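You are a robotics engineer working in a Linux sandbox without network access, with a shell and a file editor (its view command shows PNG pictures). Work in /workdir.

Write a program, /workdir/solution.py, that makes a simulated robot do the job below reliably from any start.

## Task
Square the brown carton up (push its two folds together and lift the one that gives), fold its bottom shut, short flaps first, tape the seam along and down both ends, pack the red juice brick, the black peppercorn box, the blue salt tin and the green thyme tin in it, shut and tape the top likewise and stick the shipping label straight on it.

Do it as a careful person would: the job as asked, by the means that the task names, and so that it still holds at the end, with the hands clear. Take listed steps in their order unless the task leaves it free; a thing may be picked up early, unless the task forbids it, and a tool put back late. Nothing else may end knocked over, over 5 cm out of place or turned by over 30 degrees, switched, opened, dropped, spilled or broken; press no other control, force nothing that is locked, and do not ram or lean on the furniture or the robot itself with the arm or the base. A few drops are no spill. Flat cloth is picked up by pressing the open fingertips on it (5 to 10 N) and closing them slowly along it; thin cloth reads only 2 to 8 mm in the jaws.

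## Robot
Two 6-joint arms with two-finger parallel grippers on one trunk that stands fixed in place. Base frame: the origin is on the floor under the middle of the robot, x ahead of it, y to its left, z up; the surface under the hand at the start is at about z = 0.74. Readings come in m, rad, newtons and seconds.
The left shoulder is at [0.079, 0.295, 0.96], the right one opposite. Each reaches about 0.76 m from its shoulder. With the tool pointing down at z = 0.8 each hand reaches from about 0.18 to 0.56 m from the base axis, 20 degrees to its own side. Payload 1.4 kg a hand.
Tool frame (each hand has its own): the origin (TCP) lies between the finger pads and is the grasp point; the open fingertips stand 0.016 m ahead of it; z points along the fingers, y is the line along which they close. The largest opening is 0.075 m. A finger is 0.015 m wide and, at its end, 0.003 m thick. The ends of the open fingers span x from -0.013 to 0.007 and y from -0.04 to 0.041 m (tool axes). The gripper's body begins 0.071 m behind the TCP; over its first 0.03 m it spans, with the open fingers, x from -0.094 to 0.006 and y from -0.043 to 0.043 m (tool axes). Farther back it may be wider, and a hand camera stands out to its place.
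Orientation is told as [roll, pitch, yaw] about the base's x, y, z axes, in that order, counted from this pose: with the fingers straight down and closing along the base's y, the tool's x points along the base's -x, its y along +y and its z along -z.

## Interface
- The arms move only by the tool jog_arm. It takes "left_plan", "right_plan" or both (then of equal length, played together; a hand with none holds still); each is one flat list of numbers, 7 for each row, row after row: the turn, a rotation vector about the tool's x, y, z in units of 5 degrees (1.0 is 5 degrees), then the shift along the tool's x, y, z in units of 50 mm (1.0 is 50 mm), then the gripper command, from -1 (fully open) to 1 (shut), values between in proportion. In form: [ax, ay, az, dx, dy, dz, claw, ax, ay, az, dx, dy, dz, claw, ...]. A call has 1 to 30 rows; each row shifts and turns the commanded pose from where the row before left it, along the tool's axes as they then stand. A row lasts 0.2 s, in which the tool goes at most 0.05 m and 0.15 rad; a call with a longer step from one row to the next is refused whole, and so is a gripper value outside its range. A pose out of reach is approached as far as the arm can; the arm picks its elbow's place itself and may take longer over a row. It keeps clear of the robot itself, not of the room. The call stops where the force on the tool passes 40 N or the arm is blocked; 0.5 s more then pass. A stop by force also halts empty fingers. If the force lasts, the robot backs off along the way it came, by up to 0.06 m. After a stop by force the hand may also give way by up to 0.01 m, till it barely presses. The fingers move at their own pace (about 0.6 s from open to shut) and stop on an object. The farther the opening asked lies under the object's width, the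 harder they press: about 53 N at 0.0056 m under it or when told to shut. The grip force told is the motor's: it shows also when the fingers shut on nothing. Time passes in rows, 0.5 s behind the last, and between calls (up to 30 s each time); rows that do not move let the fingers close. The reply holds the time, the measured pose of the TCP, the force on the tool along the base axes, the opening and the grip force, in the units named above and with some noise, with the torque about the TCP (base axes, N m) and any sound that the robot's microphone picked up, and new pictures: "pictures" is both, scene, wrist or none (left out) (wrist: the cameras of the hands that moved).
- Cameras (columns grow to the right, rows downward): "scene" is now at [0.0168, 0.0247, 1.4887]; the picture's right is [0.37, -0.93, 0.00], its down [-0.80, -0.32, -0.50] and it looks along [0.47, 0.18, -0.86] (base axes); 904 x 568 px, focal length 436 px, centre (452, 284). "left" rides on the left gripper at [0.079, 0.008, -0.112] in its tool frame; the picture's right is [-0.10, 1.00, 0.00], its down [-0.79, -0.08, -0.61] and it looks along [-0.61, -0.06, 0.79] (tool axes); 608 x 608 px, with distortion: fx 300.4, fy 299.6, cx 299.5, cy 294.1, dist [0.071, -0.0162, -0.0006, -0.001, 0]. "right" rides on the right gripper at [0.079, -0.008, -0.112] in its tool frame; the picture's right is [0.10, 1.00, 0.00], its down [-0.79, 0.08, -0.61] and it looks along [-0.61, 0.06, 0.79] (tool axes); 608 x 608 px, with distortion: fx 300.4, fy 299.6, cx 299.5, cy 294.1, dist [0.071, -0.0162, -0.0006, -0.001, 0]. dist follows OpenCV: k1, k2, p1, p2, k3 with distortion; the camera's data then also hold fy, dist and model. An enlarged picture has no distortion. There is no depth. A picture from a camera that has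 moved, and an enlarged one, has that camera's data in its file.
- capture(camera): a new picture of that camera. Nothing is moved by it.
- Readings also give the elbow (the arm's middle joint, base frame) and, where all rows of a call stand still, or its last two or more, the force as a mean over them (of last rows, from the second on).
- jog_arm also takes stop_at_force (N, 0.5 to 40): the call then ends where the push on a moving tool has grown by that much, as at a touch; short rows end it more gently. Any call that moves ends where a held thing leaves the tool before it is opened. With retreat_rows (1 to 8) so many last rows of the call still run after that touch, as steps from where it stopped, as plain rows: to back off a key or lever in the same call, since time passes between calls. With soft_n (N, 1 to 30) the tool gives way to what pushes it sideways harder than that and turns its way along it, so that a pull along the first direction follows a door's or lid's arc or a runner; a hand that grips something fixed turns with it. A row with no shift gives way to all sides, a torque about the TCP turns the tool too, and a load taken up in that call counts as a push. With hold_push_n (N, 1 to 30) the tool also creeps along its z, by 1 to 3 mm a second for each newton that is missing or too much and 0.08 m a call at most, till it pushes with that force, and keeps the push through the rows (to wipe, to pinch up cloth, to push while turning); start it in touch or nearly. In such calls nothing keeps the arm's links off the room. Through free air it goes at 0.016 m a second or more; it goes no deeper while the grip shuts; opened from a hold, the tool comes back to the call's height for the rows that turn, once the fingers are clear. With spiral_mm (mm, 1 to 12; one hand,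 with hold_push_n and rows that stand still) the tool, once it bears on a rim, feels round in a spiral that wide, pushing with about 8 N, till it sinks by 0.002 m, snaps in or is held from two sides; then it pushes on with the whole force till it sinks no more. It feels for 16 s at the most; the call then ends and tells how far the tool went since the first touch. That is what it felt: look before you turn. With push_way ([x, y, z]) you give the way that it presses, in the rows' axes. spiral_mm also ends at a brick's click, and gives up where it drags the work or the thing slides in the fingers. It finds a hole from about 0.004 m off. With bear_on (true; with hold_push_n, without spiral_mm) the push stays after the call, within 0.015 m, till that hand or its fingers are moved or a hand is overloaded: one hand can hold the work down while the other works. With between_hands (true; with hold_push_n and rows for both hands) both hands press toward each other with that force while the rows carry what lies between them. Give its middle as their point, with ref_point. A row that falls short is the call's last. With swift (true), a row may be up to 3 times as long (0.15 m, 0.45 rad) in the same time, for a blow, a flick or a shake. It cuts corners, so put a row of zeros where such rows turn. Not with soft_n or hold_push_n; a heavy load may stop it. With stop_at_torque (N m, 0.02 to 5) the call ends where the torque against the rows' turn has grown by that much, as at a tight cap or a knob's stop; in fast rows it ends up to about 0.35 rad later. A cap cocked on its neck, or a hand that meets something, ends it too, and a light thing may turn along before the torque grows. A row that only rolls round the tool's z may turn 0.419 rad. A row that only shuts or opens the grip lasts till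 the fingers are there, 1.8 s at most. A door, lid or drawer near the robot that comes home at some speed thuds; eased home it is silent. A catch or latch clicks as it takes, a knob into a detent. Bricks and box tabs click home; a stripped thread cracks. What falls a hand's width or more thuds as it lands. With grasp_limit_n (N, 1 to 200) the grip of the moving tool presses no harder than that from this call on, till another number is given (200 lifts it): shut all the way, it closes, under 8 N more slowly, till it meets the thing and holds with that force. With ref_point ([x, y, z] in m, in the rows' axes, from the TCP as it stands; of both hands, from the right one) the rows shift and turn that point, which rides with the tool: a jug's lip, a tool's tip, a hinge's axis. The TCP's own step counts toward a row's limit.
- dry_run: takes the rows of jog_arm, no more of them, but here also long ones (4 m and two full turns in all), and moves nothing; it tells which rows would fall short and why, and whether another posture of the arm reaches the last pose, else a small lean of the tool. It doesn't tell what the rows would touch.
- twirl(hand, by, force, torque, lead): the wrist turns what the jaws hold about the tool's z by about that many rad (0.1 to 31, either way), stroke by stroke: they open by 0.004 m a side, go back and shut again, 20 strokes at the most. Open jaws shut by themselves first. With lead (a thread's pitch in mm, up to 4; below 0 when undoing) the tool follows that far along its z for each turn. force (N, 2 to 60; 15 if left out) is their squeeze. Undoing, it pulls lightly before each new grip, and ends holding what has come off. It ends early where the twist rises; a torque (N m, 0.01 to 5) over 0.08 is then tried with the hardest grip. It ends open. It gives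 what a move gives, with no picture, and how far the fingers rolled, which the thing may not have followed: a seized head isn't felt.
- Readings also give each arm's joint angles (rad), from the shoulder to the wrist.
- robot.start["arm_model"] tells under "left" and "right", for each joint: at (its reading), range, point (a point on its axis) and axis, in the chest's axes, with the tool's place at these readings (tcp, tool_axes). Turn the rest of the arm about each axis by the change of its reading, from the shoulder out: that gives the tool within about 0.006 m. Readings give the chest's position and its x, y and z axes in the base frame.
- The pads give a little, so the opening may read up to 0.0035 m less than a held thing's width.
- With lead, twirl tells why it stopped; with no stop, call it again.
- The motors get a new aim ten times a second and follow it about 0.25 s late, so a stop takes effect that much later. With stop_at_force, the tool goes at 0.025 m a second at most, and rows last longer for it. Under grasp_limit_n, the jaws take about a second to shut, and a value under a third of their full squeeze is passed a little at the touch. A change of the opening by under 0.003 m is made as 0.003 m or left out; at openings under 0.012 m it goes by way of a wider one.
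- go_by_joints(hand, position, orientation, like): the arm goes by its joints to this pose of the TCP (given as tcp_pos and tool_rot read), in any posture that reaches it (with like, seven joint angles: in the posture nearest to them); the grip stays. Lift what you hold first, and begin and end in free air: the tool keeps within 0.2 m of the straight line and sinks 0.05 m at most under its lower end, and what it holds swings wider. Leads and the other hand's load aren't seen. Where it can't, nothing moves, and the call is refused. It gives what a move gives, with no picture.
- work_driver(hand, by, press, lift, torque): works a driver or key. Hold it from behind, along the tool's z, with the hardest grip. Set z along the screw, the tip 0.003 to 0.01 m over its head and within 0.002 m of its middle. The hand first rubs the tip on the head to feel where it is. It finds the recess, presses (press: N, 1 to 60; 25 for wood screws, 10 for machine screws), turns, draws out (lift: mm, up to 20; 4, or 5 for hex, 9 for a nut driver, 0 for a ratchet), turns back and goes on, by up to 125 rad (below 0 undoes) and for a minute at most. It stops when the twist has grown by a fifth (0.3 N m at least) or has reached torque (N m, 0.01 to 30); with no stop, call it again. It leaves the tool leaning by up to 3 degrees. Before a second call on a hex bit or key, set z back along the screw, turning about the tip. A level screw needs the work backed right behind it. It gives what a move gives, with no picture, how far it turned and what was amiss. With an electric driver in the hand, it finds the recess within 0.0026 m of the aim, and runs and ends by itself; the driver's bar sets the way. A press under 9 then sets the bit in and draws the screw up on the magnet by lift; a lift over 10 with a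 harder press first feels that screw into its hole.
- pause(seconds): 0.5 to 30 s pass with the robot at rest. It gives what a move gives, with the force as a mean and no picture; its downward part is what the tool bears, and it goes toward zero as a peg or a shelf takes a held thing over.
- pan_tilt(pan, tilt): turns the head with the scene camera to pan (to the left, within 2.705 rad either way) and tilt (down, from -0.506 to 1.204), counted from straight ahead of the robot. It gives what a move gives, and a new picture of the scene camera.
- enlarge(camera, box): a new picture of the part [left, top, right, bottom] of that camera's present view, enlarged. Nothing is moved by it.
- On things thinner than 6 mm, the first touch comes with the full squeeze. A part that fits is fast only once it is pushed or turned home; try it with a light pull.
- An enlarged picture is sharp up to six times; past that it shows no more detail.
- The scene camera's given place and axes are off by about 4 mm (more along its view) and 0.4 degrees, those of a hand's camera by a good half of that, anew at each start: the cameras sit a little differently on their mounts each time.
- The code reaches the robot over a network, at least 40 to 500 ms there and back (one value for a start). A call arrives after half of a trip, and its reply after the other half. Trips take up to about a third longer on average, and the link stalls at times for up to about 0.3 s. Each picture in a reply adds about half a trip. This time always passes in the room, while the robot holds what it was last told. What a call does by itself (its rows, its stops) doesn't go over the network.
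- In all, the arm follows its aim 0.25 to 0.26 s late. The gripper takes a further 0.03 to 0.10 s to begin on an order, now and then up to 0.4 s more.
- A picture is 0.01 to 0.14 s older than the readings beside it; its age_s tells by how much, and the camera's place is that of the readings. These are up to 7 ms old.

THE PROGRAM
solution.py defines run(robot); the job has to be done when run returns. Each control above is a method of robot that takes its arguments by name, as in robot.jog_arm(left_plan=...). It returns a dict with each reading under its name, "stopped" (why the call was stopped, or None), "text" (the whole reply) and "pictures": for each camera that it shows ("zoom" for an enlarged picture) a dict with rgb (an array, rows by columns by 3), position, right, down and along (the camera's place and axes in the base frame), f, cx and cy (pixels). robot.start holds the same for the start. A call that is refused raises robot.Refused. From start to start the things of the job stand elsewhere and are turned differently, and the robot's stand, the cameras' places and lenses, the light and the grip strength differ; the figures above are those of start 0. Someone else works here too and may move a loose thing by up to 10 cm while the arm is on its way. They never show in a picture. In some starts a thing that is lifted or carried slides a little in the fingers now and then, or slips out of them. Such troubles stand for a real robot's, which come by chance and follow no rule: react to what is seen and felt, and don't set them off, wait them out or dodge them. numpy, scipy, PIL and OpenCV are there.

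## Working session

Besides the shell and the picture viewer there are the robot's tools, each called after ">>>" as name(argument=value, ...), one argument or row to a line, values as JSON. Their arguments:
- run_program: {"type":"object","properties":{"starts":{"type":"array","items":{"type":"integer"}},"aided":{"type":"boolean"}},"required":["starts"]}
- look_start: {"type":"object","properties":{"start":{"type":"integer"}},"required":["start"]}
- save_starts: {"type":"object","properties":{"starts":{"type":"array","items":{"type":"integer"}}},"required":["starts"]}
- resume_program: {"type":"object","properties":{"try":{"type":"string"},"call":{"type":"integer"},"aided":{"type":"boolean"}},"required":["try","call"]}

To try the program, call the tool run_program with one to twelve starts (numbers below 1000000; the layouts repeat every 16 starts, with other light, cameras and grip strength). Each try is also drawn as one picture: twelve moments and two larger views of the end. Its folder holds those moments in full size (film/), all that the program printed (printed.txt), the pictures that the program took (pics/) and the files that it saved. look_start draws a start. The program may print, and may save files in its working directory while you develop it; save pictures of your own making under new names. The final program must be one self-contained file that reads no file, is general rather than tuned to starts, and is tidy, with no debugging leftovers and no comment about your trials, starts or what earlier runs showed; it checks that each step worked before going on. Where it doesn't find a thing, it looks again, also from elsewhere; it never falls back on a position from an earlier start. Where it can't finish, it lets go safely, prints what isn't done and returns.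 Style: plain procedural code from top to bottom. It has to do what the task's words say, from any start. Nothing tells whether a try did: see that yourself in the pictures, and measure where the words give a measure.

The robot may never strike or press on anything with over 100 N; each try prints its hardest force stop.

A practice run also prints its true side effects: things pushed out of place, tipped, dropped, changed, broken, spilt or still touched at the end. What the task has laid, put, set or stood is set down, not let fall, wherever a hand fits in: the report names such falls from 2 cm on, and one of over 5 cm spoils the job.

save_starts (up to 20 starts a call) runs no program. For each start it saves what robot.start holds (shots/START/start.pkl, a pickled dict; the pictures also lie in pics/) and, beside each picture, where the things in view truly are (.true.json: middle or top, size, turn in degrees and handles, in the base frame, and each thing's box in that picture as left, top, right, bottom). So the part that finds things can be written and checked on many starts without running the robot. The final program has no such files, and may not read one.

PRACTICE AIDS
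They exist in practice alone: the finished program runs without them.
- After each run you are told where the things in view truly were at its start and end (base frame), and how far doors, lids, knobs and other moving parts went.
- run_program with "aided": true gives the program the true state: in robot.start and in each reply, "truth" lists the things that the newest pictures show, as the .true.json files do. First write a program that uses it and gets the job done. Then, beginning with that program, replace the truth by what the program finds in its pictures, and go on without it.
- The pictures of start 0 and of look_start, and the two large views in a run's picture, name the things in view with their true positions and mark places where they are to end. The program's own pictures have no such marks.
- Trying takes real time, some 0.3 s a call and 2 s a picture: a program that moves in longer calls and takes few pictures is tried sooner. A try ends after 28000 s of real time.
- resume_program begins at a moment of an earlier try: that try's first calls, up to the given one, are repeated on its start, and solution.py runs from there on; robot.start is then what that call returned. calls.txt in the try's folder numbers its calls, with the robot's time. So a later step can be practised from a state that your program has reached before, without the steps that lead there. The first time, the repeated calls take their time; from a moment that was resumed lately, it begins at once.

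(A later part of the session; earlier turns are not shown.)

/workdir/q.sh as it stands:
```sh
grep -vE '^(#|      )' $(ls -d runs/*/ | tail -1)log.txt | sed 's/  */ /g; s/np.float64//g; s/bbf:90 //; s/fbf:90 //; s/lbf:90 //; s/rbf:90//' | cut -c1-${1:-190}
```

>>> run_program(
  starts=[16,17,20,21,30],
  aided=true,
)

```text
start 16: the program ran to its end; ended at 757 s after 452 calls; force stops 0; side effects: none; picture: runs/097_start16/film.png
truly, at the start (base frame, m): brown carton middle [0.449, -0.025, 0.742], turned -124.0 degrees; red juice brick middle [0.367, 0.168, 0.758], turned -97.0 degrees; brown carton inside top [0.41, 0.001, 0.818], turned -124.0 degrees; black peppercorn box middle [0.488, 0.368, 0.755], turned 29.0 degrees; blue salt tin middle [0.378, 0.344, 0.76], turned 135.0 degrees; green thyme tin middle [0.45, 0.18, 0.759], turned -50.0 degrees; shipping label middle [0.592, 0.208, 0.815], turned -95.0 degrees; brown carton back bottom flap middle [0.289, -0.098, 0.751], turned to 0.0 degrees (shut 90.0, open 0.0); brown carton right bottom flap middle [0.276, -0.125, 0.744], turned to -0.0 degrees (shut 90.0, open 0.0); brown carton front bottom flap middle [0.373, 0.026, 0.742], turned to 0.0 degrees (shut 90.0, open 0.0); brown carton left bottom flap middle [0.394, 0.049, 0.748], turned to 0.0 degrees (shut 90.0, open 0.0); brown carton back wall middle [0.365, -0.149, 0.751], turned to 178.0 degrees (shut 90.0, open 0.0); brown carton left wall middle [0.466, 0.0, 0.748], turned to 2.0 degrees (shut 90.0, open 0.0); brown carton back top flap middle [0.441, -0.2, 0.751], turned to 0.0 degrees (shut 90.0, open 0.0); brown carton front top flap middle [0.525, -0.076, 0.742], turned to 0.0 degrees (shut 90.0, open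 0.0); brown carton left top flap middle [0.538, -0.049, 0.748], turned to 0.0 degrees (shut 90.0, open 0.0)
truly, at the end (base frame, m): brown carton middle [0.305, -0.15, 0.869], turned -31.0 degrees; red juice brick middle [0.312, 0.234, 0.758], turned -15.0 degrees; brown carton inside top [0.345, -0.084, 0.916], turned -31.0 degrees; black peppercorn box middle [0.488, 0.368, 0.755], turned 29.0 degrees; blue salt tin middle [0.378, 0.344, 0.76], turned 135.0 degrees; green thyme tin middle [0.45, 0.18, 0.759], turned -50.0 degrees; shipping label middle [0.592, 0.208, 0.815], turned -95.0 degrees; brown carton front bottom flap middle [0.305, -0.151, 0.96], turned to -1.3 degrees (shut 90.0, open 0.0); brown carton right bottom flap middle [0.407, -0.12, 0.92], turned to 88.0 degrees (shut 90.0, open 0.0); brown carton right wall middle [0.439, -0.141, 0.869], turned to 87.4 degrees (shut 90.0, open 0.0); brown carton left bottom flap middle [0.287, -0.051, 0.928], turned to 75.7 degrees (shut 90.0, open 0.0); brown carton back bottom flap middle [0.383, -0.033, 0.958], turned to 20.7 degrees (shut 90.0, open 0.0); brown carton front top flap middle [0.306, -0.149, 0.778], turned to 1.6 degrees (shut 90.0, open 0.0); purple shallot pot middle [0.3, -0.57, 0.76], turned 90.0 degrees; blue thyme pot middle [0.375, -0.57, 0.76], turned 90.0 degrees; brown carton left wall middle [0.256, -0.03, 0.869], turned to 87.4 degrees (shut 90.0, open 0.0)
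truly, parts that move: brown carton back bottom flap turns from 90 (shut) to 0 (open) degrees: 0 at the start, -88 to 61 on the way, 20.7 at the end; brown carton right bottom flap turns from 90 (shut) to 0 (open) degrees: -0 at the start, -0 to 99.4 on the way, 88 at the end; brown carton front bottom flap turns from 90 (shut) to 0 (open) degrees: 0 at the start, -2.8 to 0 on the way, -1.3 at the end; brown carton left bottom flap turns from 90 (shut) to 0 (open) degrees: 0 at the start, -1.1 to 102.5 on the way, 75.7 at the end; brown carton back wall turns from 90 (shut) to 0 (open) degrees: 178 at the start, 45 to 178 on the way, 92.6 at the end; brown carton left wall turns from 90 (shut) to 0 (open) degrees: 2 at the start, 2 to 135 on the way, 87.4 at the end; brown carton back top flap turns from 90 (shut) to 0 (open) degrees: 0 at the start, -1.2 to 1.9 on the way, 0.6 at the end; brown carton front top flap turns from 90 (shut) to 0 (open) degrees: 0 at the start, -0.4 to 3.8 on the way, 1.6 at the end
Stopped, as the check after it failed. Not done: folding the bottom, taping the bottom, turning the carton over, packing, folding the top, taping the top, sticking the label on, putting the gun back.

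start 17: the program ran to its end; ended at 664 s after 419 calls; force stops 0; side effects: none; picture: runs/097_start17/film.png
truly, at the start (base frame, m): brown carton middle [0.413, 0.04, 0.742], turned -105.0 degrees; red juice brick middle [0.348, 0.387, 0.758], turned 56.0 degrees; brown carton inside top [0.368, 0.053, 0.818], turned -105.0 degrees; black peppercorn box middle [0.453, 0.229, 0.755], turned -18.0 degrees; blue salt tin middle [0.536, 0.399, 0.76], turned -25.0 degrees; green thyme tin middle [0.343, 0.261, 0.759], turned 39.0 degrees; shipping label middle [0.557, 0.246, 0.815], turned -96.0 degrees; brown carton back bottom flap middle [0.286, -0.081, 0.751], turned to 0.0 degrees (shut 90.0, open 0.0); brown carton front bottom flap middle [0.325, 0.064, 0.742], turned to 0.0 degrees (shut 90.0, open 0.0); brown carton left bottom flap middle [0.337, 0.092, 0.748], turned to 0.0 degrees (shut 90.0, open 0.0); brown carton back wall middle [0.375, -0.104, 0.751], turned to 178.0 degrees (shut 90.0, open 0.0); brown carton left wall middle [0.421, 0.07, 0.748], turned to 2.0 degrees (shut 90.0, open 0.0); brown carton back top flap middle [0.463, -0.128, 0.751], turned to 0.0 degrees (shut 90.0, open 0.0); brown carton front top flap middle [0.502, 0.017, 0.742], turned to 0.0 degrees (shut 90.0, open 0.0); brown carton left top flap middle [0.506, 0.047, 0.748], turned to 0.0 degrees (shut 90.0, open 0.0); label feeder middle [0.583, 0.244, 0.777], turned -96.0 degrees
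truly, at the end (base frame, m): brown carton middle [0.342, -0.147, 0.869], turned -33.0 degrees; red juice brick middle [0.348, 0.387, 0.758], turned 56.0 degrees; brown carton inside top [0.384, -0.083, 0.916], turned -33.0 degrees; black peppercorn box middle [0.453, 0.229, 0.755], turned -18.0 degrees; blue salt tin middle [0.536, 0.399, 0.76], turned -25.0 degrees; green thyme tin middle [0.343, 0.261, 0.759], turned 39.0 degrees; shipping label middle [0.557, 0.246, 0.815], turned -96.0 degrees; brown carton front bottom flap middle [0.341, -0.148, 0.96], turned to -1.1 degrees (shut 90.0, open 0.0); brown carton right bottom flap middle [0.441, -0.121, 0.926], turned to 77.9 degrees (shut 90.0, open 0.0); red tape gun middle [0.257, -0.43, 0.769], turned 25.0 degrees; brown carton left bottom flap middle [0.325, -0.045, 0.924], turned to 80.7 degrees (shut 90.0, open 0.0); brown carton right wall middle [0.473, -0.141, 0.869], turned to 90.3 degrees (shut 90.0, open 0.0); brown carton back bottom flap middle [0.419, -0.026, 0.959], turned to 14.9 degrees (shut 90.0, open 0.0); purple shallot pot middle [0.3, -0.52, 0.76], turned 90.0 degrees; blue thyme pot middle [0.375, -0.52, 0.76], turned 90.0 degrees
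truly, parts that move: brown carton back bottom flap turns from 90 (shut) to 0 (open) degrees: 0 at the start, -87.5 to 58.9 on the way, 14.9 at the end; brown carton front bottom flap turns from 90 (shut) to 0 (open) degrees: 0 at the start, -3.2 to 1.5 on the way, -1.1 at the end; brown carton left bottom flap turns from 90 (shut) to 0 (open) degrees: 0 at the start, 0 to 110.1 on the way, 80.7 at the end; brown carton back wall turns from 90 (shut) to 0 (open) degrees: 178 at the start, 45 to 178 on the way, 89.7 at the end; brown carton left wall turns from 90 (shut) to 0 (open) degrees: 2 at the start, 2 to 135 on the way, 90.3 at the end; brown carton back top flap turns from 90 (shut) to 0 (open) degrees: 0 at the start, -0.4 to 2.4 on the way, 0.9 at the end; brown carton front top flap turns from 90 (shut) to 0 (open) degrees: 0 at the start, -1.1 to 11.6 on the way, -0.5 at the end; brown carton left top flap turns from 90 (shut) to 0 (open) degrees: 0 at the start, -0.4 to 0 on the way, -0.3 at the end
Stopped, as the check after it failed. Not done: folding the bottom, taping the bottom, turning the carton over, packing, folding the top, taping the top, sticking the label on, putting the gun back.

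start 20: the program ran to its end; ended at 1474 s after 943 calls; force stops 0; side effects: none; picture: runs/097_start20/film.png
truly, at the start (base frame, m): brown carton middle [0.459, 0.059, 0.742], turned -111.0 degrees; red juice brick middle [0.337, 0.388, 0.758], turned 155.0 degrees; brown carton inside top [0.415, 0.075, 0.818], turned -111.0 degrees; black peppercorn box middle [0.408, 0.307, 0.755], turned 179.0 degrees; blue salt tin middle [0.515, 0.23, 0.76], turned -92.0 degrees; green thyme tin middle [0.543, 0.374, 0.759], turned 81.0 degrees; shipping label middle [0.619, 0.225, 0.815], turned -108.0 degrees; brown carton back bottom flap middle [0.32, -0.049, 0.751], turned to 0.0 degrees (shut 90.0, open 0.0); brown carton back wall middle [0.406, -0.081, 0.751], turned to 178.0 degrees (shut 90.0, open 0.0); brown carton front bottom flap middle [0.374, 0.091, 0.742], turned to 0.0 degrees (shut 90.0, open 0.0); brown carton left bottom flap middle [0.389, 0.118, 0.748], turned to 0.0 degrees (shut 90.0, open 0.0); brown carton left wall middle [0.47, 0.087, 0.748], turned to 2.0 degrees (shut 90.0, open 0.0); brown carton back top flap middle [0.491, -0.114, 0.751], turned to 0.0 degrees (shut 90.0, open 0.0); brown carton front top flap middle [0.545, 0.026, 0.742], turned to 0.0 degrees (shut 90.0, open 0.0); brown carton left top flap middle [0.552, 0.055, 0.748], turned to 0.0 degrees (shut 90.0, open 0.0); red tape gun middle [0.481, -0.293, 0.769], turned 13.0 degrees
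truly, at the end (base frame, m): brown carton middle [0.457, 0.029, 0.795], turned -20.0 degrees; shipping label middle [0.288, 0.326, 1.145], turned 19.0 degrees; red tape gun middle [0.301, -0.432, 0.769], turned 33.0 degrees; purple shallot pot middle [0.35, -0.52, 0.76], turned 90.0 degrees; blue thyme pot middle [0.425, -0.52, 0.76], turned 90.0 degrees; brown carton back top flap middle [0.417, -0.079, 0.848], turned to 90.3 degrees (shut 90.0, open 0.0); green chives pot middle [0.35, -0.595, 0.76], turned 90.0 degrees; brown carton back wall middle [0.404, -0.115, 0.795], turned to 90.1 degrees (shut 90.0, open 0.0)
truly, parts that move: brown carton back bottom flap turns from 90 (shut) to 0 (open) degrees: 0 at the start, -87.9 to 90.3 on the way, 90 at the end; brown carton back wall turns from 90 (shut) to 0 (open) degrees: 178 at the start, 45 to 178 on the way, 90.1 at the end; brown carton front bottom flap turns from 90 (shut) to 0 (open) degrees: 0 at the start, -2.4 to 90.3 on the way, 90 at the end; brown carton left bottom flap turns from 90 (shut) to 0 (open) degrees: 0 at the start, 0 to 107 on the way, 89.7 at the end; brown carton left wall turns from 90 (shut) to 0 (open) degrees: 2 at the start, 2 to 135 on the way, 89.9 at the end; brown carton back top flap turns from 90 (shut) to 0 (open) degrees: 0 at the start, -2.4 to 90.3 on the way, 90.3 at the end; brown carton front top flap turns from 90 (shut) to 0 (open) degrees: 0 at the start, -87.7 to 90.3 on the way, 90.3 at the end; brown carton left top flap turns from 90 (shut) to 0 (open) degrees: 0 at the start, -108.2 to 93.7 on the way, 90 at the end
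Stopped, as the label is not to be seen. Not done: sticking the label on, putting the gun back.

start 21: the program ran to its end; ended at 751 s after 451 calls; force stops 0; side effects: none; picture: runs/097_start21/film.png
truly, at the start (base frame, m): brown carton middle [0.355, 0.0, 0.742], turned -90.0 degrees; red juice brick middle [0.269, 0.156, 0.758], turned -179.0 degrees; brown carton inside top [0.308, 0.0, 0.818], turned -90.0 degrees; black peppercorn box middle [0.411, 0.278, 0.755], turned 103.0 degrees; blue salt tin middle [0.408, 0.142, 0.76], turned 12.0 degrees; green thyme tin middle [0.258, 0.366, 0.759], turned -17.0 degrees; shipping label middle [0.5, 0.2, 0.815], turned -90.0 degrees; brown carton front bottom flap middle [0.264, 0.0, 0.742], turned to 0.0 degrees (shut 90.0, open 0.0); brown carton left bottom flap middle [0.268, 0.03, 0.748], turned to 0.0 degrees (shut 90.0, open 0.0); brown carton back bottom flap middle [0.264, -0.15, 0.751], turned to 0.0 degrees (shut 90.0, open 0.0); brown carton left wall middle [0.355, 0.03, 0.748], turned to 2.0 degrees (shut 90.0, open 0.0); brown carton back wall middle [0.355, -0.15, 0.751], turned to 178.0 degrees (shut 90.0, open 0.0); brown carton left top flap middle [0.442, 0.03, 0.748], turned to 0.0 degrees (shut 90.0, open 0.0); brown carton front top flap middle [0.446, 0.0, 0.742], turned to 0.0 degrees (shut 90.0, open 0.0); brown carton back top flap middle [0.446, -0.15, 0.751], turned to 0.0 degrees (shut 90.0, open 0.0); label feeder middle [0.526, 0.2, 0.777], turned -90.0 degrees
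truly, at the end (base frame, m): brown carton middle [0.381, -0.031, 0.869], turned -30.0 degrees; red juice brick middle [0.269, 0.156, 0.758], turned -179.0 degrees; brown carton inside top [0.419, 0.036, 0.916], turned -30.0 degrees; black peppercorn box middle [0.411, 0.278, 0.755], turned 103.0 degrees; blue salt tin middle [0.251, -0.143, 0.76], turned -154.0 degrees; green thyme tin middle [0.258, 0.366, 0.759], turned -17.0 degrees; shipping label middle [0.5, 0.2, 0.815], turned -90.0 degrees; brown carton left bottom flap middle [0.356, 0.072, 0.936], turned to 62.8 degrees (shut 90.0, open 0.0); brown carton back bottom flap middle [0.456, 0.099, 0.96], turned to 5.9 degrees (shut 90.0, open 0.0); brown carton front bottom flap middle [0.381, -0.031, 0.96], turned to 0.2 degrees (shut 90.0, open 0.0); red tape gun middle [0.197, -0.479, 0.769], turned 22.0 degrees; brown carton left wall middle [0.327, 0.089, 0.869], turned to 89.8 degrees (shut 90.0, open 0.0); blue thyme pot middle [0.325, -0.57, 0.76], turned 90.0 degrees; purple shallot pot middle [0.25, -0.57, 0.76], turned 90.0 degrees
truly, parts that move: brown carton front bottom flap turns from 90 (shut) to 0 (open) degrees: 0 at the start, -2.7 to 8.9 on the way, 0.2 at the end; brown carton left bottom flap turns from 90 (shut) to 0 (open) degrees: 0 at the start, -0.2 to 101.9 on the way, 62.8 at the end; brown carton back bottom flap turns from 90 (shut) to 0 (open) degrees: 0 at the start, -87.6 to 57.6 on the way, 5.9 at the end; brown carton left wall turns from 90 (shut) to 0 (open) degrees: 2 at the start, 2 to 135 on the way, 89.8 at the end; brown carton back wall turns from 90 (shut) to 0 (open) degrees: 178 at the start, 45 to 178 on the way, 90.2 at the end; brown carton left top flap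 turns from 90 (shut) to 0 (open) degrees: 0 at the start, -5.9 to 0 on the way, -1.2 at the end; brown carton front top flap turns from 90 (shut) to 0 (open) degrees: 0 at the start, -0.9 to 1.9 on the way, -0.6 at the end; brown carton back top flap turns from 90 (shut) to 0 (open) degrees: 0 at the start, -1.3 to 1.5 on the way, -0.9 at the end
Stopped, as the flap is not in the hand. Not done: folding the bottom, taping the bottom, turning the carton over, packing, folding the top, taping the top, sticking the label on, putting the gun back.

start 30: the program ran to its end; ended at 858 s after 471 calls; force stops 0; side effects: none; picture: runs/097_start30/film.png
truly, at the start (base frame, m): brown carton middle [0.507, 0.003, 0.742], turned -91.0 degrees; red juice brick middle [0.378, 0.316, 0.758], turned 0.0 degrees; brown carton inside top [0.46, 0.004, 0.818], turned -91.0 degrees; black peppercorn box middle [0.57, 0.316, 0.755], turned -2.0 degrees; blue salt tin middle [0.445, 0.172, 0.76], turned -84.0 degrees; green thyme tin middle [0.563, 0.22, 0.759], turned -60.0 degrees; shipping label middle [0.651, 0.18, 0.815], turned -87.0 degrees; brown carton front bottom flap middle [0.416, 0.005, 0.742], turned to 0.0 degrees (shut 90.0, open 0.0); brown carton back bottom flap middle [0.414, -0.145, 0.751], turned to 0.0 degrees (shut 90.0, open 0.0); brown carton left bottom flap middle [0.42, 0.035, 0.748], turned to 0.0 degrees (shut 90.0, open 0.0); brown carton right bottom flap middle [0.418, -0.176, 0.744], turned to -0.0 degrees (shut 90.0, open 0.0); brown carton left wall middle [0.508, 0.034, 0.748], turned to 2.0 degrees (shut 90.0, open 0.0); brown carton back wall middle [0.506, -0.146, 0.751], turned to 178.0 degrees (shut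 90.0, open 0.0); brown carton left top flap middle [0.595, 0.033, 0.748], turned to 0.0 degrees (shut 90.0, open 0.0); label feeder middle [0.677, 0.182, 0.777], turned -87.0 degrees; brown carton front top flap middle [0.599, 0.002, 0.742], turned to 0.0 degrees (shut 90.0, open 0.0)
truly, at the end (base frame, m): brown carton middle [0.352, -0.164, 0.869], turned -20.0 degrees; red juice brick middle [0.378, 0.316, 0.758], turned 0.0 degrees; brown carton inside top [0.378, -0.092, 0.916], turned -20.0 degrees; black peppercorn box middle [0.57, 0.316, 0.755], turned -2.0 degrees; blue salt tin middle [0.457, 0.205, 0.76], turned -97.0 degrees; green thyme tin middle [0.563, 0.22, 0.759], turned -60.0 degrees; shipping label middle [0.651, 0.18, 0.815], turned -87.0 degrees; brown carton front bottom flap middle [0.351, -0.165, 0.96], turned to -1.0 degrees (shut 90.0, open 0.0); brown carton right bottom flap middle [0.446, -0.116, 0.92], turned to 87.9 degrees (shut 90.0, open 0.0); brown carton left bottom flap middle [0.315, -0.07, 0.927], turned to 76.3 degrees (shut 90.0, open 0.0); red tape gun middle [0.353, -0.479, 0.769], turned 26.0 degrees; brown carton back bottom flap middle [0.406, -0.035, 0.958], turned to 21.1 degrees (shut 90.0, open 0.0); brown carton right wall middle [0.481, -0.13, 0.869], turned to 87.5 degrees (shut 90.0, open 0.0); brown carton left wall middle [0.281, -0.056, 0.869], turned to 87.5 degrees (shut 90.0, open 0.0); brown carton front top flap middle [0.352, -0.163, 0.778], turned to 1.4 degrees (shut 90.0, open 0.0); purple shallot pot middle [0.4, -0.57, 0.76], turned 90.0 degrees
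truly, parts that move: brown carton front bottom flap turns from 90 (shut) to 0 (open) degrees: 0 at the start, -3.8 to 0.5 on the way, -1 at the end; brown carton back bottom flap turns from 90 (shut) to 0 (open) degrees: 0 at the start, -87.7 to 60.1 on the way, 21.1 at the end; brown carton left bottom flap turns from 90 (shut) to 0 (open) degrees: 0 at the start, 0 to 108.2 on the way, 76.3 at the end; brown carton right bottom flap turns from 90 (shut) to 0 (open) degrees: -0 at the start, -0.1 to 104.2 on the way, 87.9 at the end; brown carton left wall turns from 90 (shut) to 0 (open) degrees: 2 at the start, 2 to 135 on the way, 87.5 at the end; brown carton back wall turns from 90 (shut) to 0 (open) degrees: 178 at the start, 45 to 178 on the way, 92.5 at the end; brown carton left top flap turns from 90 (shut) to 0 (open) degrees: 0 at the start, -0.4 to 5.1 on the way, 1.1 at the end; brown carton front top flap turns from 90 (shut) to 0 (open) degrees: 0 at the start, -0.3 to 2.2 on the way, 1.4 at the end
Stopped, as the check after it failed. Not done: folding the bottom, taping the bottom, turning the carton over, packing, folding the top, taping the top, sticking the label on, putting the gun back.
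```

```bash
cd /workdir && for s in 17 30 20; do sed -n '/T held/,/measured/p' runs/097_start$s/log.txt | sed 's/  */ /g; s/\[ /[/g; s/ \]/]/g; s/bf:/:/g; s/ [lr]w:[0-9]*//g' | grep -v '^ l \[' | sed '/measured/q' | awk '/T turn/{n++} n>=6' | cut -c1-110 | head -24; echo; done; grep -m3 -A5 'MARK creased0' runs/097_start17/log.txt | grep chose; grep -A5 'MARK creased0' runs/097_start20/log.txt | grep chose
```

```text
 T turn ([0.377, -0.075, 0.869], -27.0, 90) b:43 l:93 r:101
#276 t=441.5 l p=[0.3498 0.0566 0.9486] F=[2. 0.3 -6.9] o=0.0024
 T turn ([0.377, -0.075, 0.869], -27.0, 90) b:58 l:93 r:101
#277 t=443.2 r p=[0.4042 -0.0331 1.0187] F=[-0.1 0.5 -0.6] o=0.0752
#278 t=444.2 r p=[0.435 0.0205 0.992] F=[0.5 1.3 -2.4] o=0.0000
#279 t=445.4 r p=[0.4334 0.0224 0.9559] F=[-0.1 0.1 0.5] o=0.0000
#280 t=446.1 r p=[0.4324 0.0219 0.9588] F=[-0.6 -0.6 2.3] o=0.0000
#281 t=447.3 r p=[0.4365 0.0254 0.9521] F=[-0.6 -0.9 -2.5] o=0.0000
 T both ([0.378, -0.075, 0.869], -27.0, 90) b:59 l:86 r:89
#282 t=448.6 l p=[0.3511 0.0583 0.9515] F=[0.7 0.4 1.] o=0.0024
#283 t=449.6 l p=[0.351 0.0593 0.9526] F=[1.5 -0. 0.4] o=0.0208
#284 t=451.3 l p=[0.3268 0.031 0.9772] F=[-3.5 1.5 -0.2] o=0.0200
#285 t=452.5 r p=[0.4231 0.0114 0.918] F=[-0.6 -1.3 -1.4] o=0.0000
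 T press ([0.342, -0.133, 0.868], -28.0, 86) b:19 l:74 r:88
#286 t=453.9 r p=[0.4178 0.0073 0.8952] F=[-1.2 -2.1 -5.] o=0.0000
 T press ([0.328, -0.142, 0.868], -31.0, 87) b:19 l:74 r:88
#287 t=456.8 r p=[0.4374 0.0273 0.9952] F=[-0.2 -0. -0.9] o=0.0000
#288 t=460.2 l p=[0.3205 0.3765 1.1351] F=[-1. -0.5 1.4] o=0.0208
#289 t=463.2 r p=[0.3116 -0.3731 1.1387] F=[-0.3 -0.1 -0.1] o=0.0000
 shares [0.52 0.2]
 == measured 0.97 front wall err [-1. -0. -0.] K [0.388 -0.023 0.869] long axis 132.2 skew 86.7 [[-1, 87, 14, 

  chose right [(-15, 0), np.float64(-20.0), np.float64(0.034), 90] 0.004 {}
  chose left [(45, 45), 0, np.float64(0.022), -90] 0.008 {}
  chose left [70, -0.088, -90, 0] 0.012 {}
  chose right [0, 28, 180, 180] 0.012 {}
  chose right [(0, 0), np.float64(-20.0), np.float64(0.034), 90] 0.004 {}
  chose left [(45, 45), 0, np.float64(0.012), -90] 0.008 {}
  chose left [70, -0.088, -90, 0] 0.012 {}
  chose right [0, 28, 180, 180] 0.012 {}
```

```bash
cd /workdir && cat src/i_label.py; sed -n '/BEGIN sticking/,$p' runs/097_start20/log.txt | sed 's/  */ /g; s/\[ /[/g; s/ \]/]/g; s/bf:/:/g; s/ [lr]w:[0-9]*//g' | grep -v '^ l \[' | cut -c1-150 | head -50
```

```text
# ---- the label
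def label_grip(lean, camera, x=0.0, z=0.0):
    """A pose in the label's frame with the jaws on its near end."""
    return tool(lean, 0, camera, 0.016 - LABEL[0] / 2 + x, 0, z)
def label_spot():
    """The frame that the label is to have on the left half of the top."""
    return seam(S['K']) @ frame(rz(np.pi), -0.032 * Y)
def label_ways(camera):
    """The left hand's ways to peel the label off and to lay it down, far end first."""
    free = LABEL[0] - 0.016; peel = (-0.045, 0), (0, 0), (-0.005, 0.03), (-0.03, 0.09)
    lay = [(free - np.sqrt(free ** 2 - min(z, 0.05) ** 2), z) for z in (0.075, 0.05, 0.035, 0.02, 0.006)] + [(-0.04, 0.015)]
    yield pick('left', S['at']['label'], ways(lambda lean: [label_grip(lean, camera, *p) for p in peel], (70, 65, 60, 52)), 0.01, width=0.03, touch=['label'])
    yield pick('left', label_spot(), ways(lambda lean: [label_grip(lean, camera, *p) for p in lay], (62, 56, 50)), 0.006, width=0, touch=['carton'])
def dabs(*places):
    """The right hand's poses over and on these places of the label."""
    options = ways(lambda lean, toward, camera: [tool(lean, toward, camera, x, y, z) for x, y in places for z in (0.025, 0)], (12, 5), (90, 45, 0, 135), range(0, 360, 45))
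    return best(pick('right', label_spot(), options, 0.015, width=0.03, touch=['carton']))[0][0].reshape(-1, 2, 4, 4)
def lay_label():
    """Peel the label off its feeder, lay it on the carton, and hold it there while the fingers let go."""
    locate('label'); S['things']['label'].pop()
    ((near, grip, *lift), _), ((above, *lay, off), _) = best(*label_ways(search(lambda camera: (r for _, r in label_ways(camera)), (90, -90), (0, 0.01))[0]))
    travel('left', near, 0.03); servo('left', near); was = S['at']['label']
    if not check('label', [close_up(was[:3, 3], 0.1)], 0.012, 0.5) or norm((S['at']['label'] - was)[:3, 3]) > 0.006: raise Failed('the label is not where it was')
    S['things']['label'].pop(); go('left', grip, speed=0.05); servo('left', grip, limit=5); jaws('left', 0); go('left', *lift, speed=0.06)
    lab('lifted')  # dev
    if opening('left') < 0.0002: raise Failed('the label is not in the hand')
    carry('left', np.eye(4), np.array([(x, 0, z, 0.03) for x in (-0.015, 0.015) for z in (0.04, 0.07)])); travel('left', above, speed=0.15); carry('left', None, None); servo('left', above)
    lab('above')  # dev
    go('left', *lay, speed=0.04); servo('left', lay[-1], limit=5); (over, hold), = dabs((0.035, 0))
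    lab('laid')  # dev
    travel('right', over, 0.03); servo('right', shifted(hold, 0.012 * Z)); push('right', hold, -6 * Z)
    play({'left': bear('left', shifted(lay[-1], 0.004 * Z))}, widths={'left': 0.014}); go('left', off, speed=0.04); park('left'); lift_off('right', hold, 0.03 * Z)
    lab('free')  # dev
def label_lies():
    """Look whether the label lies straight on the top."""
    measure(); goal = label_spot(); T, share = refine([close_up(goal[:3, 3], 0.14)], 'white', KINDS['label'][3], goal, 0.02)
    P('  label lies', round(share, 2), np.round(at(inv(goal), T[:3, 3]), 3), round(heading((inv(goal) @ T)[:3, 0]) / D, 1))  # dev
    return share > 0.5 and norm((T - goal)[:3, 0]) < 10 * D
def stick_label():
    persist(lay_label, label_lies); spots = dabs(*[(x, y) for x in (0.035, 0, -0.035) for y in (0.015, -0.015)]); travel('right', spots[0][0], 0.03)
    for over, on in spots: go('right', over); push('right', on, -5 * Z); push('right', over, 0 * Z)
    lab('dabbed')  # dev
    if not label_lies(): raise Failed('the label does not lie straight')
def lab(tag):  # dev
    T = label_spot(); t = truth().get('shipping label')
    P('   label', tag, t and (np.round(at(inv(T), t['centre']), 3), round(t['yaw'] + 90 - heading(T[:3, 0]) / D), t['tilt'], t['foot_top_z']), 'tip', np.round(at(inv(T), tip('left')), 3), np.round(felt('left'), 1), opening('left'))
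BEGIN sticking the label on 842 1287
STEP lay_label 842 1287
 at label 1.00 [0.617 0.224 0.815] -18 err [-2 -1 0] -0.2
 search 1 price 0.00
 chose left [70] 0.01 {}
 chose left [62] 0.006 {}
#844 t=1294.5 l p=[0.5378 0.2552 0.8211] F=[-0.3 -0. 0.1] o=0.0300
#845 t=1295.2 l p=[0.5332 0.2478 0.812] F=[0.7 -0.2 -0.4] o=0.0300
#846 t=1296.0 l p=[0.5335 0.2501 0.8115] F=[1. -0.2 -0.5] o=0.0300
 at label 1.00 [0.617 0.224 0.815] -18 err [-2 -1 0] -0.2
#848 t=1297.7 l p=[0.5768 0.238 0.8205] F=[5.4 -0.3 -2.5] o=0.0300
#849 t=1298.4 l p=[0.5772 0.2379 0.8149] F=[5.7 -0.2 -2.5] o=0.0300
#850 t=1299.2 l p=[0.5775 0.2375 0.8136] F=[4.4 0. -1.9] o=0.0300
#851 t=1300.2 l p=[0.5795 0.237 0.823] F=[7.4 -0.3 -4.] o=0.0000
#852 t=1302.5 l p=[0.5516 0.2449 0.9031] F=[-5.5 0.2 1.4] o=0.0000
 label lifted (array([0.06 , 0.282, 0.021]), 1, 34, [0.849, 0.907]) tip [0.024 0.282 0.046] [-5.5 0.2 1.4] 0.0
TROUBLE the label is not in the hand
#853 t=1303.8 l p=[0.5516 0.2448 0.9028] F=[-0.2 0. 0.] o=0.0120
#854 t=1305.1 r p=[0.3063 -0.376 1.1345] F=[0.1 0. -0.1] o=0.0576
#855 t=1308.9 l p=[0.322 0.3739 1.1324] F=[-2.2 -0.3 2.6] o=0.0120
 shares [0.72 0.72]
 == measured 0.72 front wall err [-6. -0. 6.] K [0.425 -0.043 0.801] long axis 160.7 skew 90.6 [[87, 87, 79, 89], [86, 90, 90, 91]]
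 T ([0.457, 0.029, 0.795], -20.0, 90) btf:90
 label lies 0.0 [0. 0. 0.] 0.0
STEP lay_label 858 1309
 at label 0.00 [0.616 0.22 0.815] -17 err [274 -162 -281] -128.7
#860 t=1315.2 l p=[0.5067 0.2792 0.9984] F=[1. -0.5 -0.9] o=0.0748
#862 t=1317.9 l p=[0.2819 0.3623 1.1866] F=[0.5 0.9 -1.2] o=0.0748
 at label 0.50 [0.647 0.234 0.815] -19 err [372 -95 -333] -126.3
 hunt label 0.27
 hunt label 0.56
#867 t=1327.5 r p=[0.4427 -0.302 0.9854] F=[0.7 -0.8 -1.7] o=0.0748
#869 t=1330.4 r p=[0.3093 -0.3726 1.1351] F=[-0.8 0.5 0.6] o=0.0748
#870 t=1334.6 r p=[0.2373 -0.0914 1.0109] F=[1.2 -1. -2.2] o=0.0748
#872 t=1338.3 r p=[0.304 -0.3725 1.1323] F=[0.3 0.6 0.9] o=0.0748
 hunt label 0.36
#873 t=1341.1 l p=[0.4401 0.3112 0.9188] F=[-0.3 -0.3 -0.5] o=0.0748
#875 t=1343.5 l p=[0.2792 0.3636 1.1826] F=[0.6 0.7 -0.4] o=0.0748
#876 t=1346.0 l p=[0.4501 0.3422 0.9968] F=[0.2 0. -0.6] o=0.0748
#878 t=1348.1 l p=[0.2826 0.3622 1.1831] F=[-0.4 -0.4 -0.1] o=0.0748
 hunt label 0.31
#879 t=1351.7 r p=[0.6589 -0.1774 1.0311] F=[0.6 1.1 -0.7] o=0.0748
#881 t=1354.9 r p=[0.3097 -0.3716 1.137] F=[-0.6 -0.5 -0.] o=0.0748
#882 t=1360.0 l p=[0.5546 0.0012 0.9604] F=[1.1 0.4 -0.4] o=0.0748
#884 t=1364.5 l p=[0.2828 0.3654 1.1847] F=[-0.3 0. -0.4] o=0.0748
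 hunt label 0.31
#885 t=1367.7 l p=[0.3715 0.1392 1.0093] F=[0. -2.2 -2.2] o=0.0748
#887 t=1370.6 l p=[0.2848 0.3603 1.1796] F=[-1.8 0.1 1.5] o=0.0748
#888 t=1375.4 r p=[0.4575 -0.1252 1.0889] F=[2. -0.6 -1.] o=0.0748
#890 t=1379.7 r p=[0.3092 -0.3751 1.1386] F=[-0. 0.7 -0.5] o=0.0748
```

View /workdir/runs/097_start20/film.png

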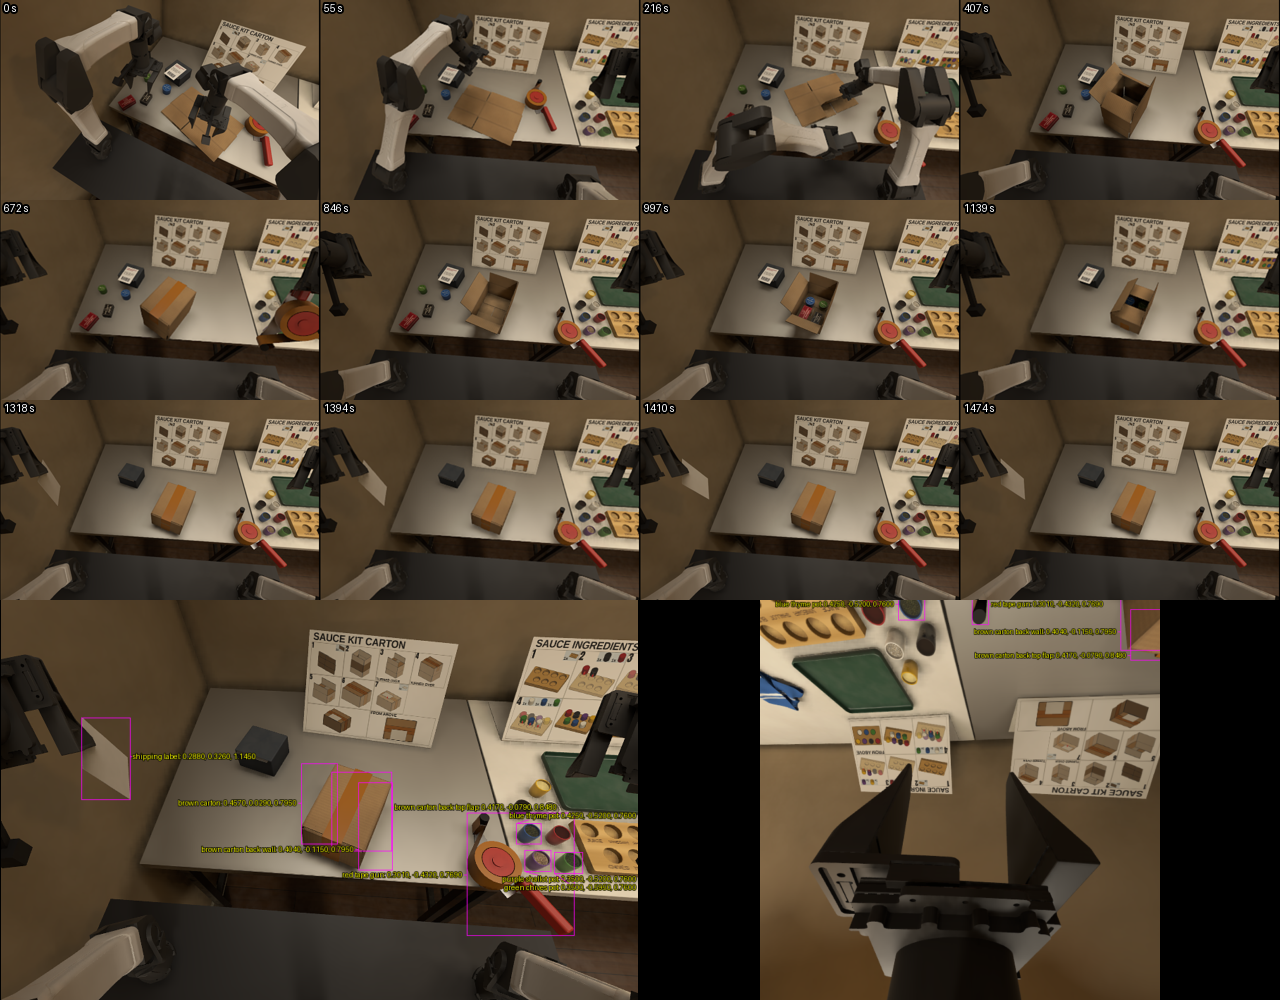

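```bash
cd /workdir; grep -n -i "label" src/c_find.py src/b_see.py | cut -c1-260; cat label1.py | cut -c1-220 | head -50
```

```text
src/c_find.py:3:LABEL = V(0.114, 0.076)
src/c_find.py:29:         'label': ('white', 0.075, [box(np.eye(4), *LABEL, 0)], solids([box(np.eye(4), *LABEL, 0.0005)]), np.arange(-60, 61, 8), [box(offset(0.026, 0, -0.0375), 0.118, 0.12, 0.075), box(offset(-0.045, 0, 0), 0.024, 0.1, 0.004)]),
src/c_find.py:96:SEEN = {'table': 0.45, 'leaflet': 0.35, 'carton': 0.4, 'label': 0.7, 'gun': 0.75}
src/c_find.py:166:    for name in ('table', 'leaflet', 'label'): hunt(name, pics)
# ---- the label
LABEL = V(0.114, 0.076)
def label_grip(lean, camera, x=0.0, z=0.0):
    """A pose in the label's frame with the jaws on its near end."""
    return tool(lean, 0, camera, 0.016 - LABEL[0] / 2 + x, 0, z)
def label_spot(K):
    """The frame that the label is to have on the front top flap."""
    return frame(rz(heading(np.sign(K[0, 0]) * K[:3, 0])), at(K, 0, -0.032, HEIGHT / 2 + BOARD))
def label_ways(K):
    free = LABEL[0] - 0.016
    for camera in (90, -90):
        take = pick('left', S['label'], ways(lambda lean: [label_grip(lean, camera, *p) for p in ((-0.045, 0), (0, 0), (-0.005, 0.03), (-0.03, 0.09))], (70, 65, 60)), 0.01, width=0.03, touch=['feeder'])
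        lay = pick('left', label_spot(K), ways(lambda lean: [label_grip(lean, camera, free - np.sqrt(free ** 2 - min(z, 0.05) ** 2), z) for z in (0.075, 0.05, 0.035, 0.02, 0.006)] + [label_grip(lean, camera, -0.04, 0.015
        yield min(take[1], lay[1]), take[0], lay[0]
def stick_label():
    K = S['K']; T = label_spot(K); rating, (near, grip, *lift), (above, *lay, off) = max(label_ways(K), key=lambda w: w[0])
    travel('left', near, 0.03); servo('left', near); go('left', grip, speed=0.05); servo('left', grip); jaws('left', 0); lab('shut')
    go('left', *lift, speed=0.06); lab('lifted'); carry('left', np.eye(4), np.array([(x, 0, z, 0.03) for x in (-0.015, 0.015) for z in (0.04, 0.07)]))
    travel('left', above, speed=0.15); carry('left', None, None); servo('left', above); lab('above'); scene(T[:3, 3], 0.15); look('left')
    for G in lay: go('left', G, speed=0.04); lab('lay')
    servo('left', lay[-1]); lab('laid'); scene(T[:3, 3], 0.15); look('left'); S['lay'] = lay[-1], off; mark('laid')
def press_label():
    K = S['K']; T = label_spot(K); lay, off = S['lay']
    options = ways(lambda lean, toward, camera: [tool(lean, toward, camera, 0.035, 0, z) for z in (0.04, 0)], (15, 8), range(0, 360, 30), range(0, 360, 30))
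    (above, hold), rating = pick('right', T, options, 0.015, width=0.03, touch=['carton'])
    travel('right', above, 0.03); servo('right', shifted(hold, 0.012 * Z)); push('right', hold, -6 * Z); lab('held')
    play({'left': bear('left', shifted(lay, 0.004 * Z))}, widths={'left': 0.014}); lab('open'); look('left'); go('left', off, speed=0.04); lab('off'); look('left')
    park('left'); lift_off('right', hold); park('right'); lab('free'); scene(T[:3, 3], 0.15); mark('loose')
def lab(tag):  # dev
    T = label_spot(S['K']); t = truth().get('shipping label')
    P('   label', tag, t and (np.round(at(inv(T), t['centre']), 3), round(t['yaw'] + 90 - heading(T[:3, 0]) / D), t['tilt'], t['foot_top_z']), 'tip', np.round(at(inv(T), tip('left')), 3), np.round(felt('left'), 1), openi
```

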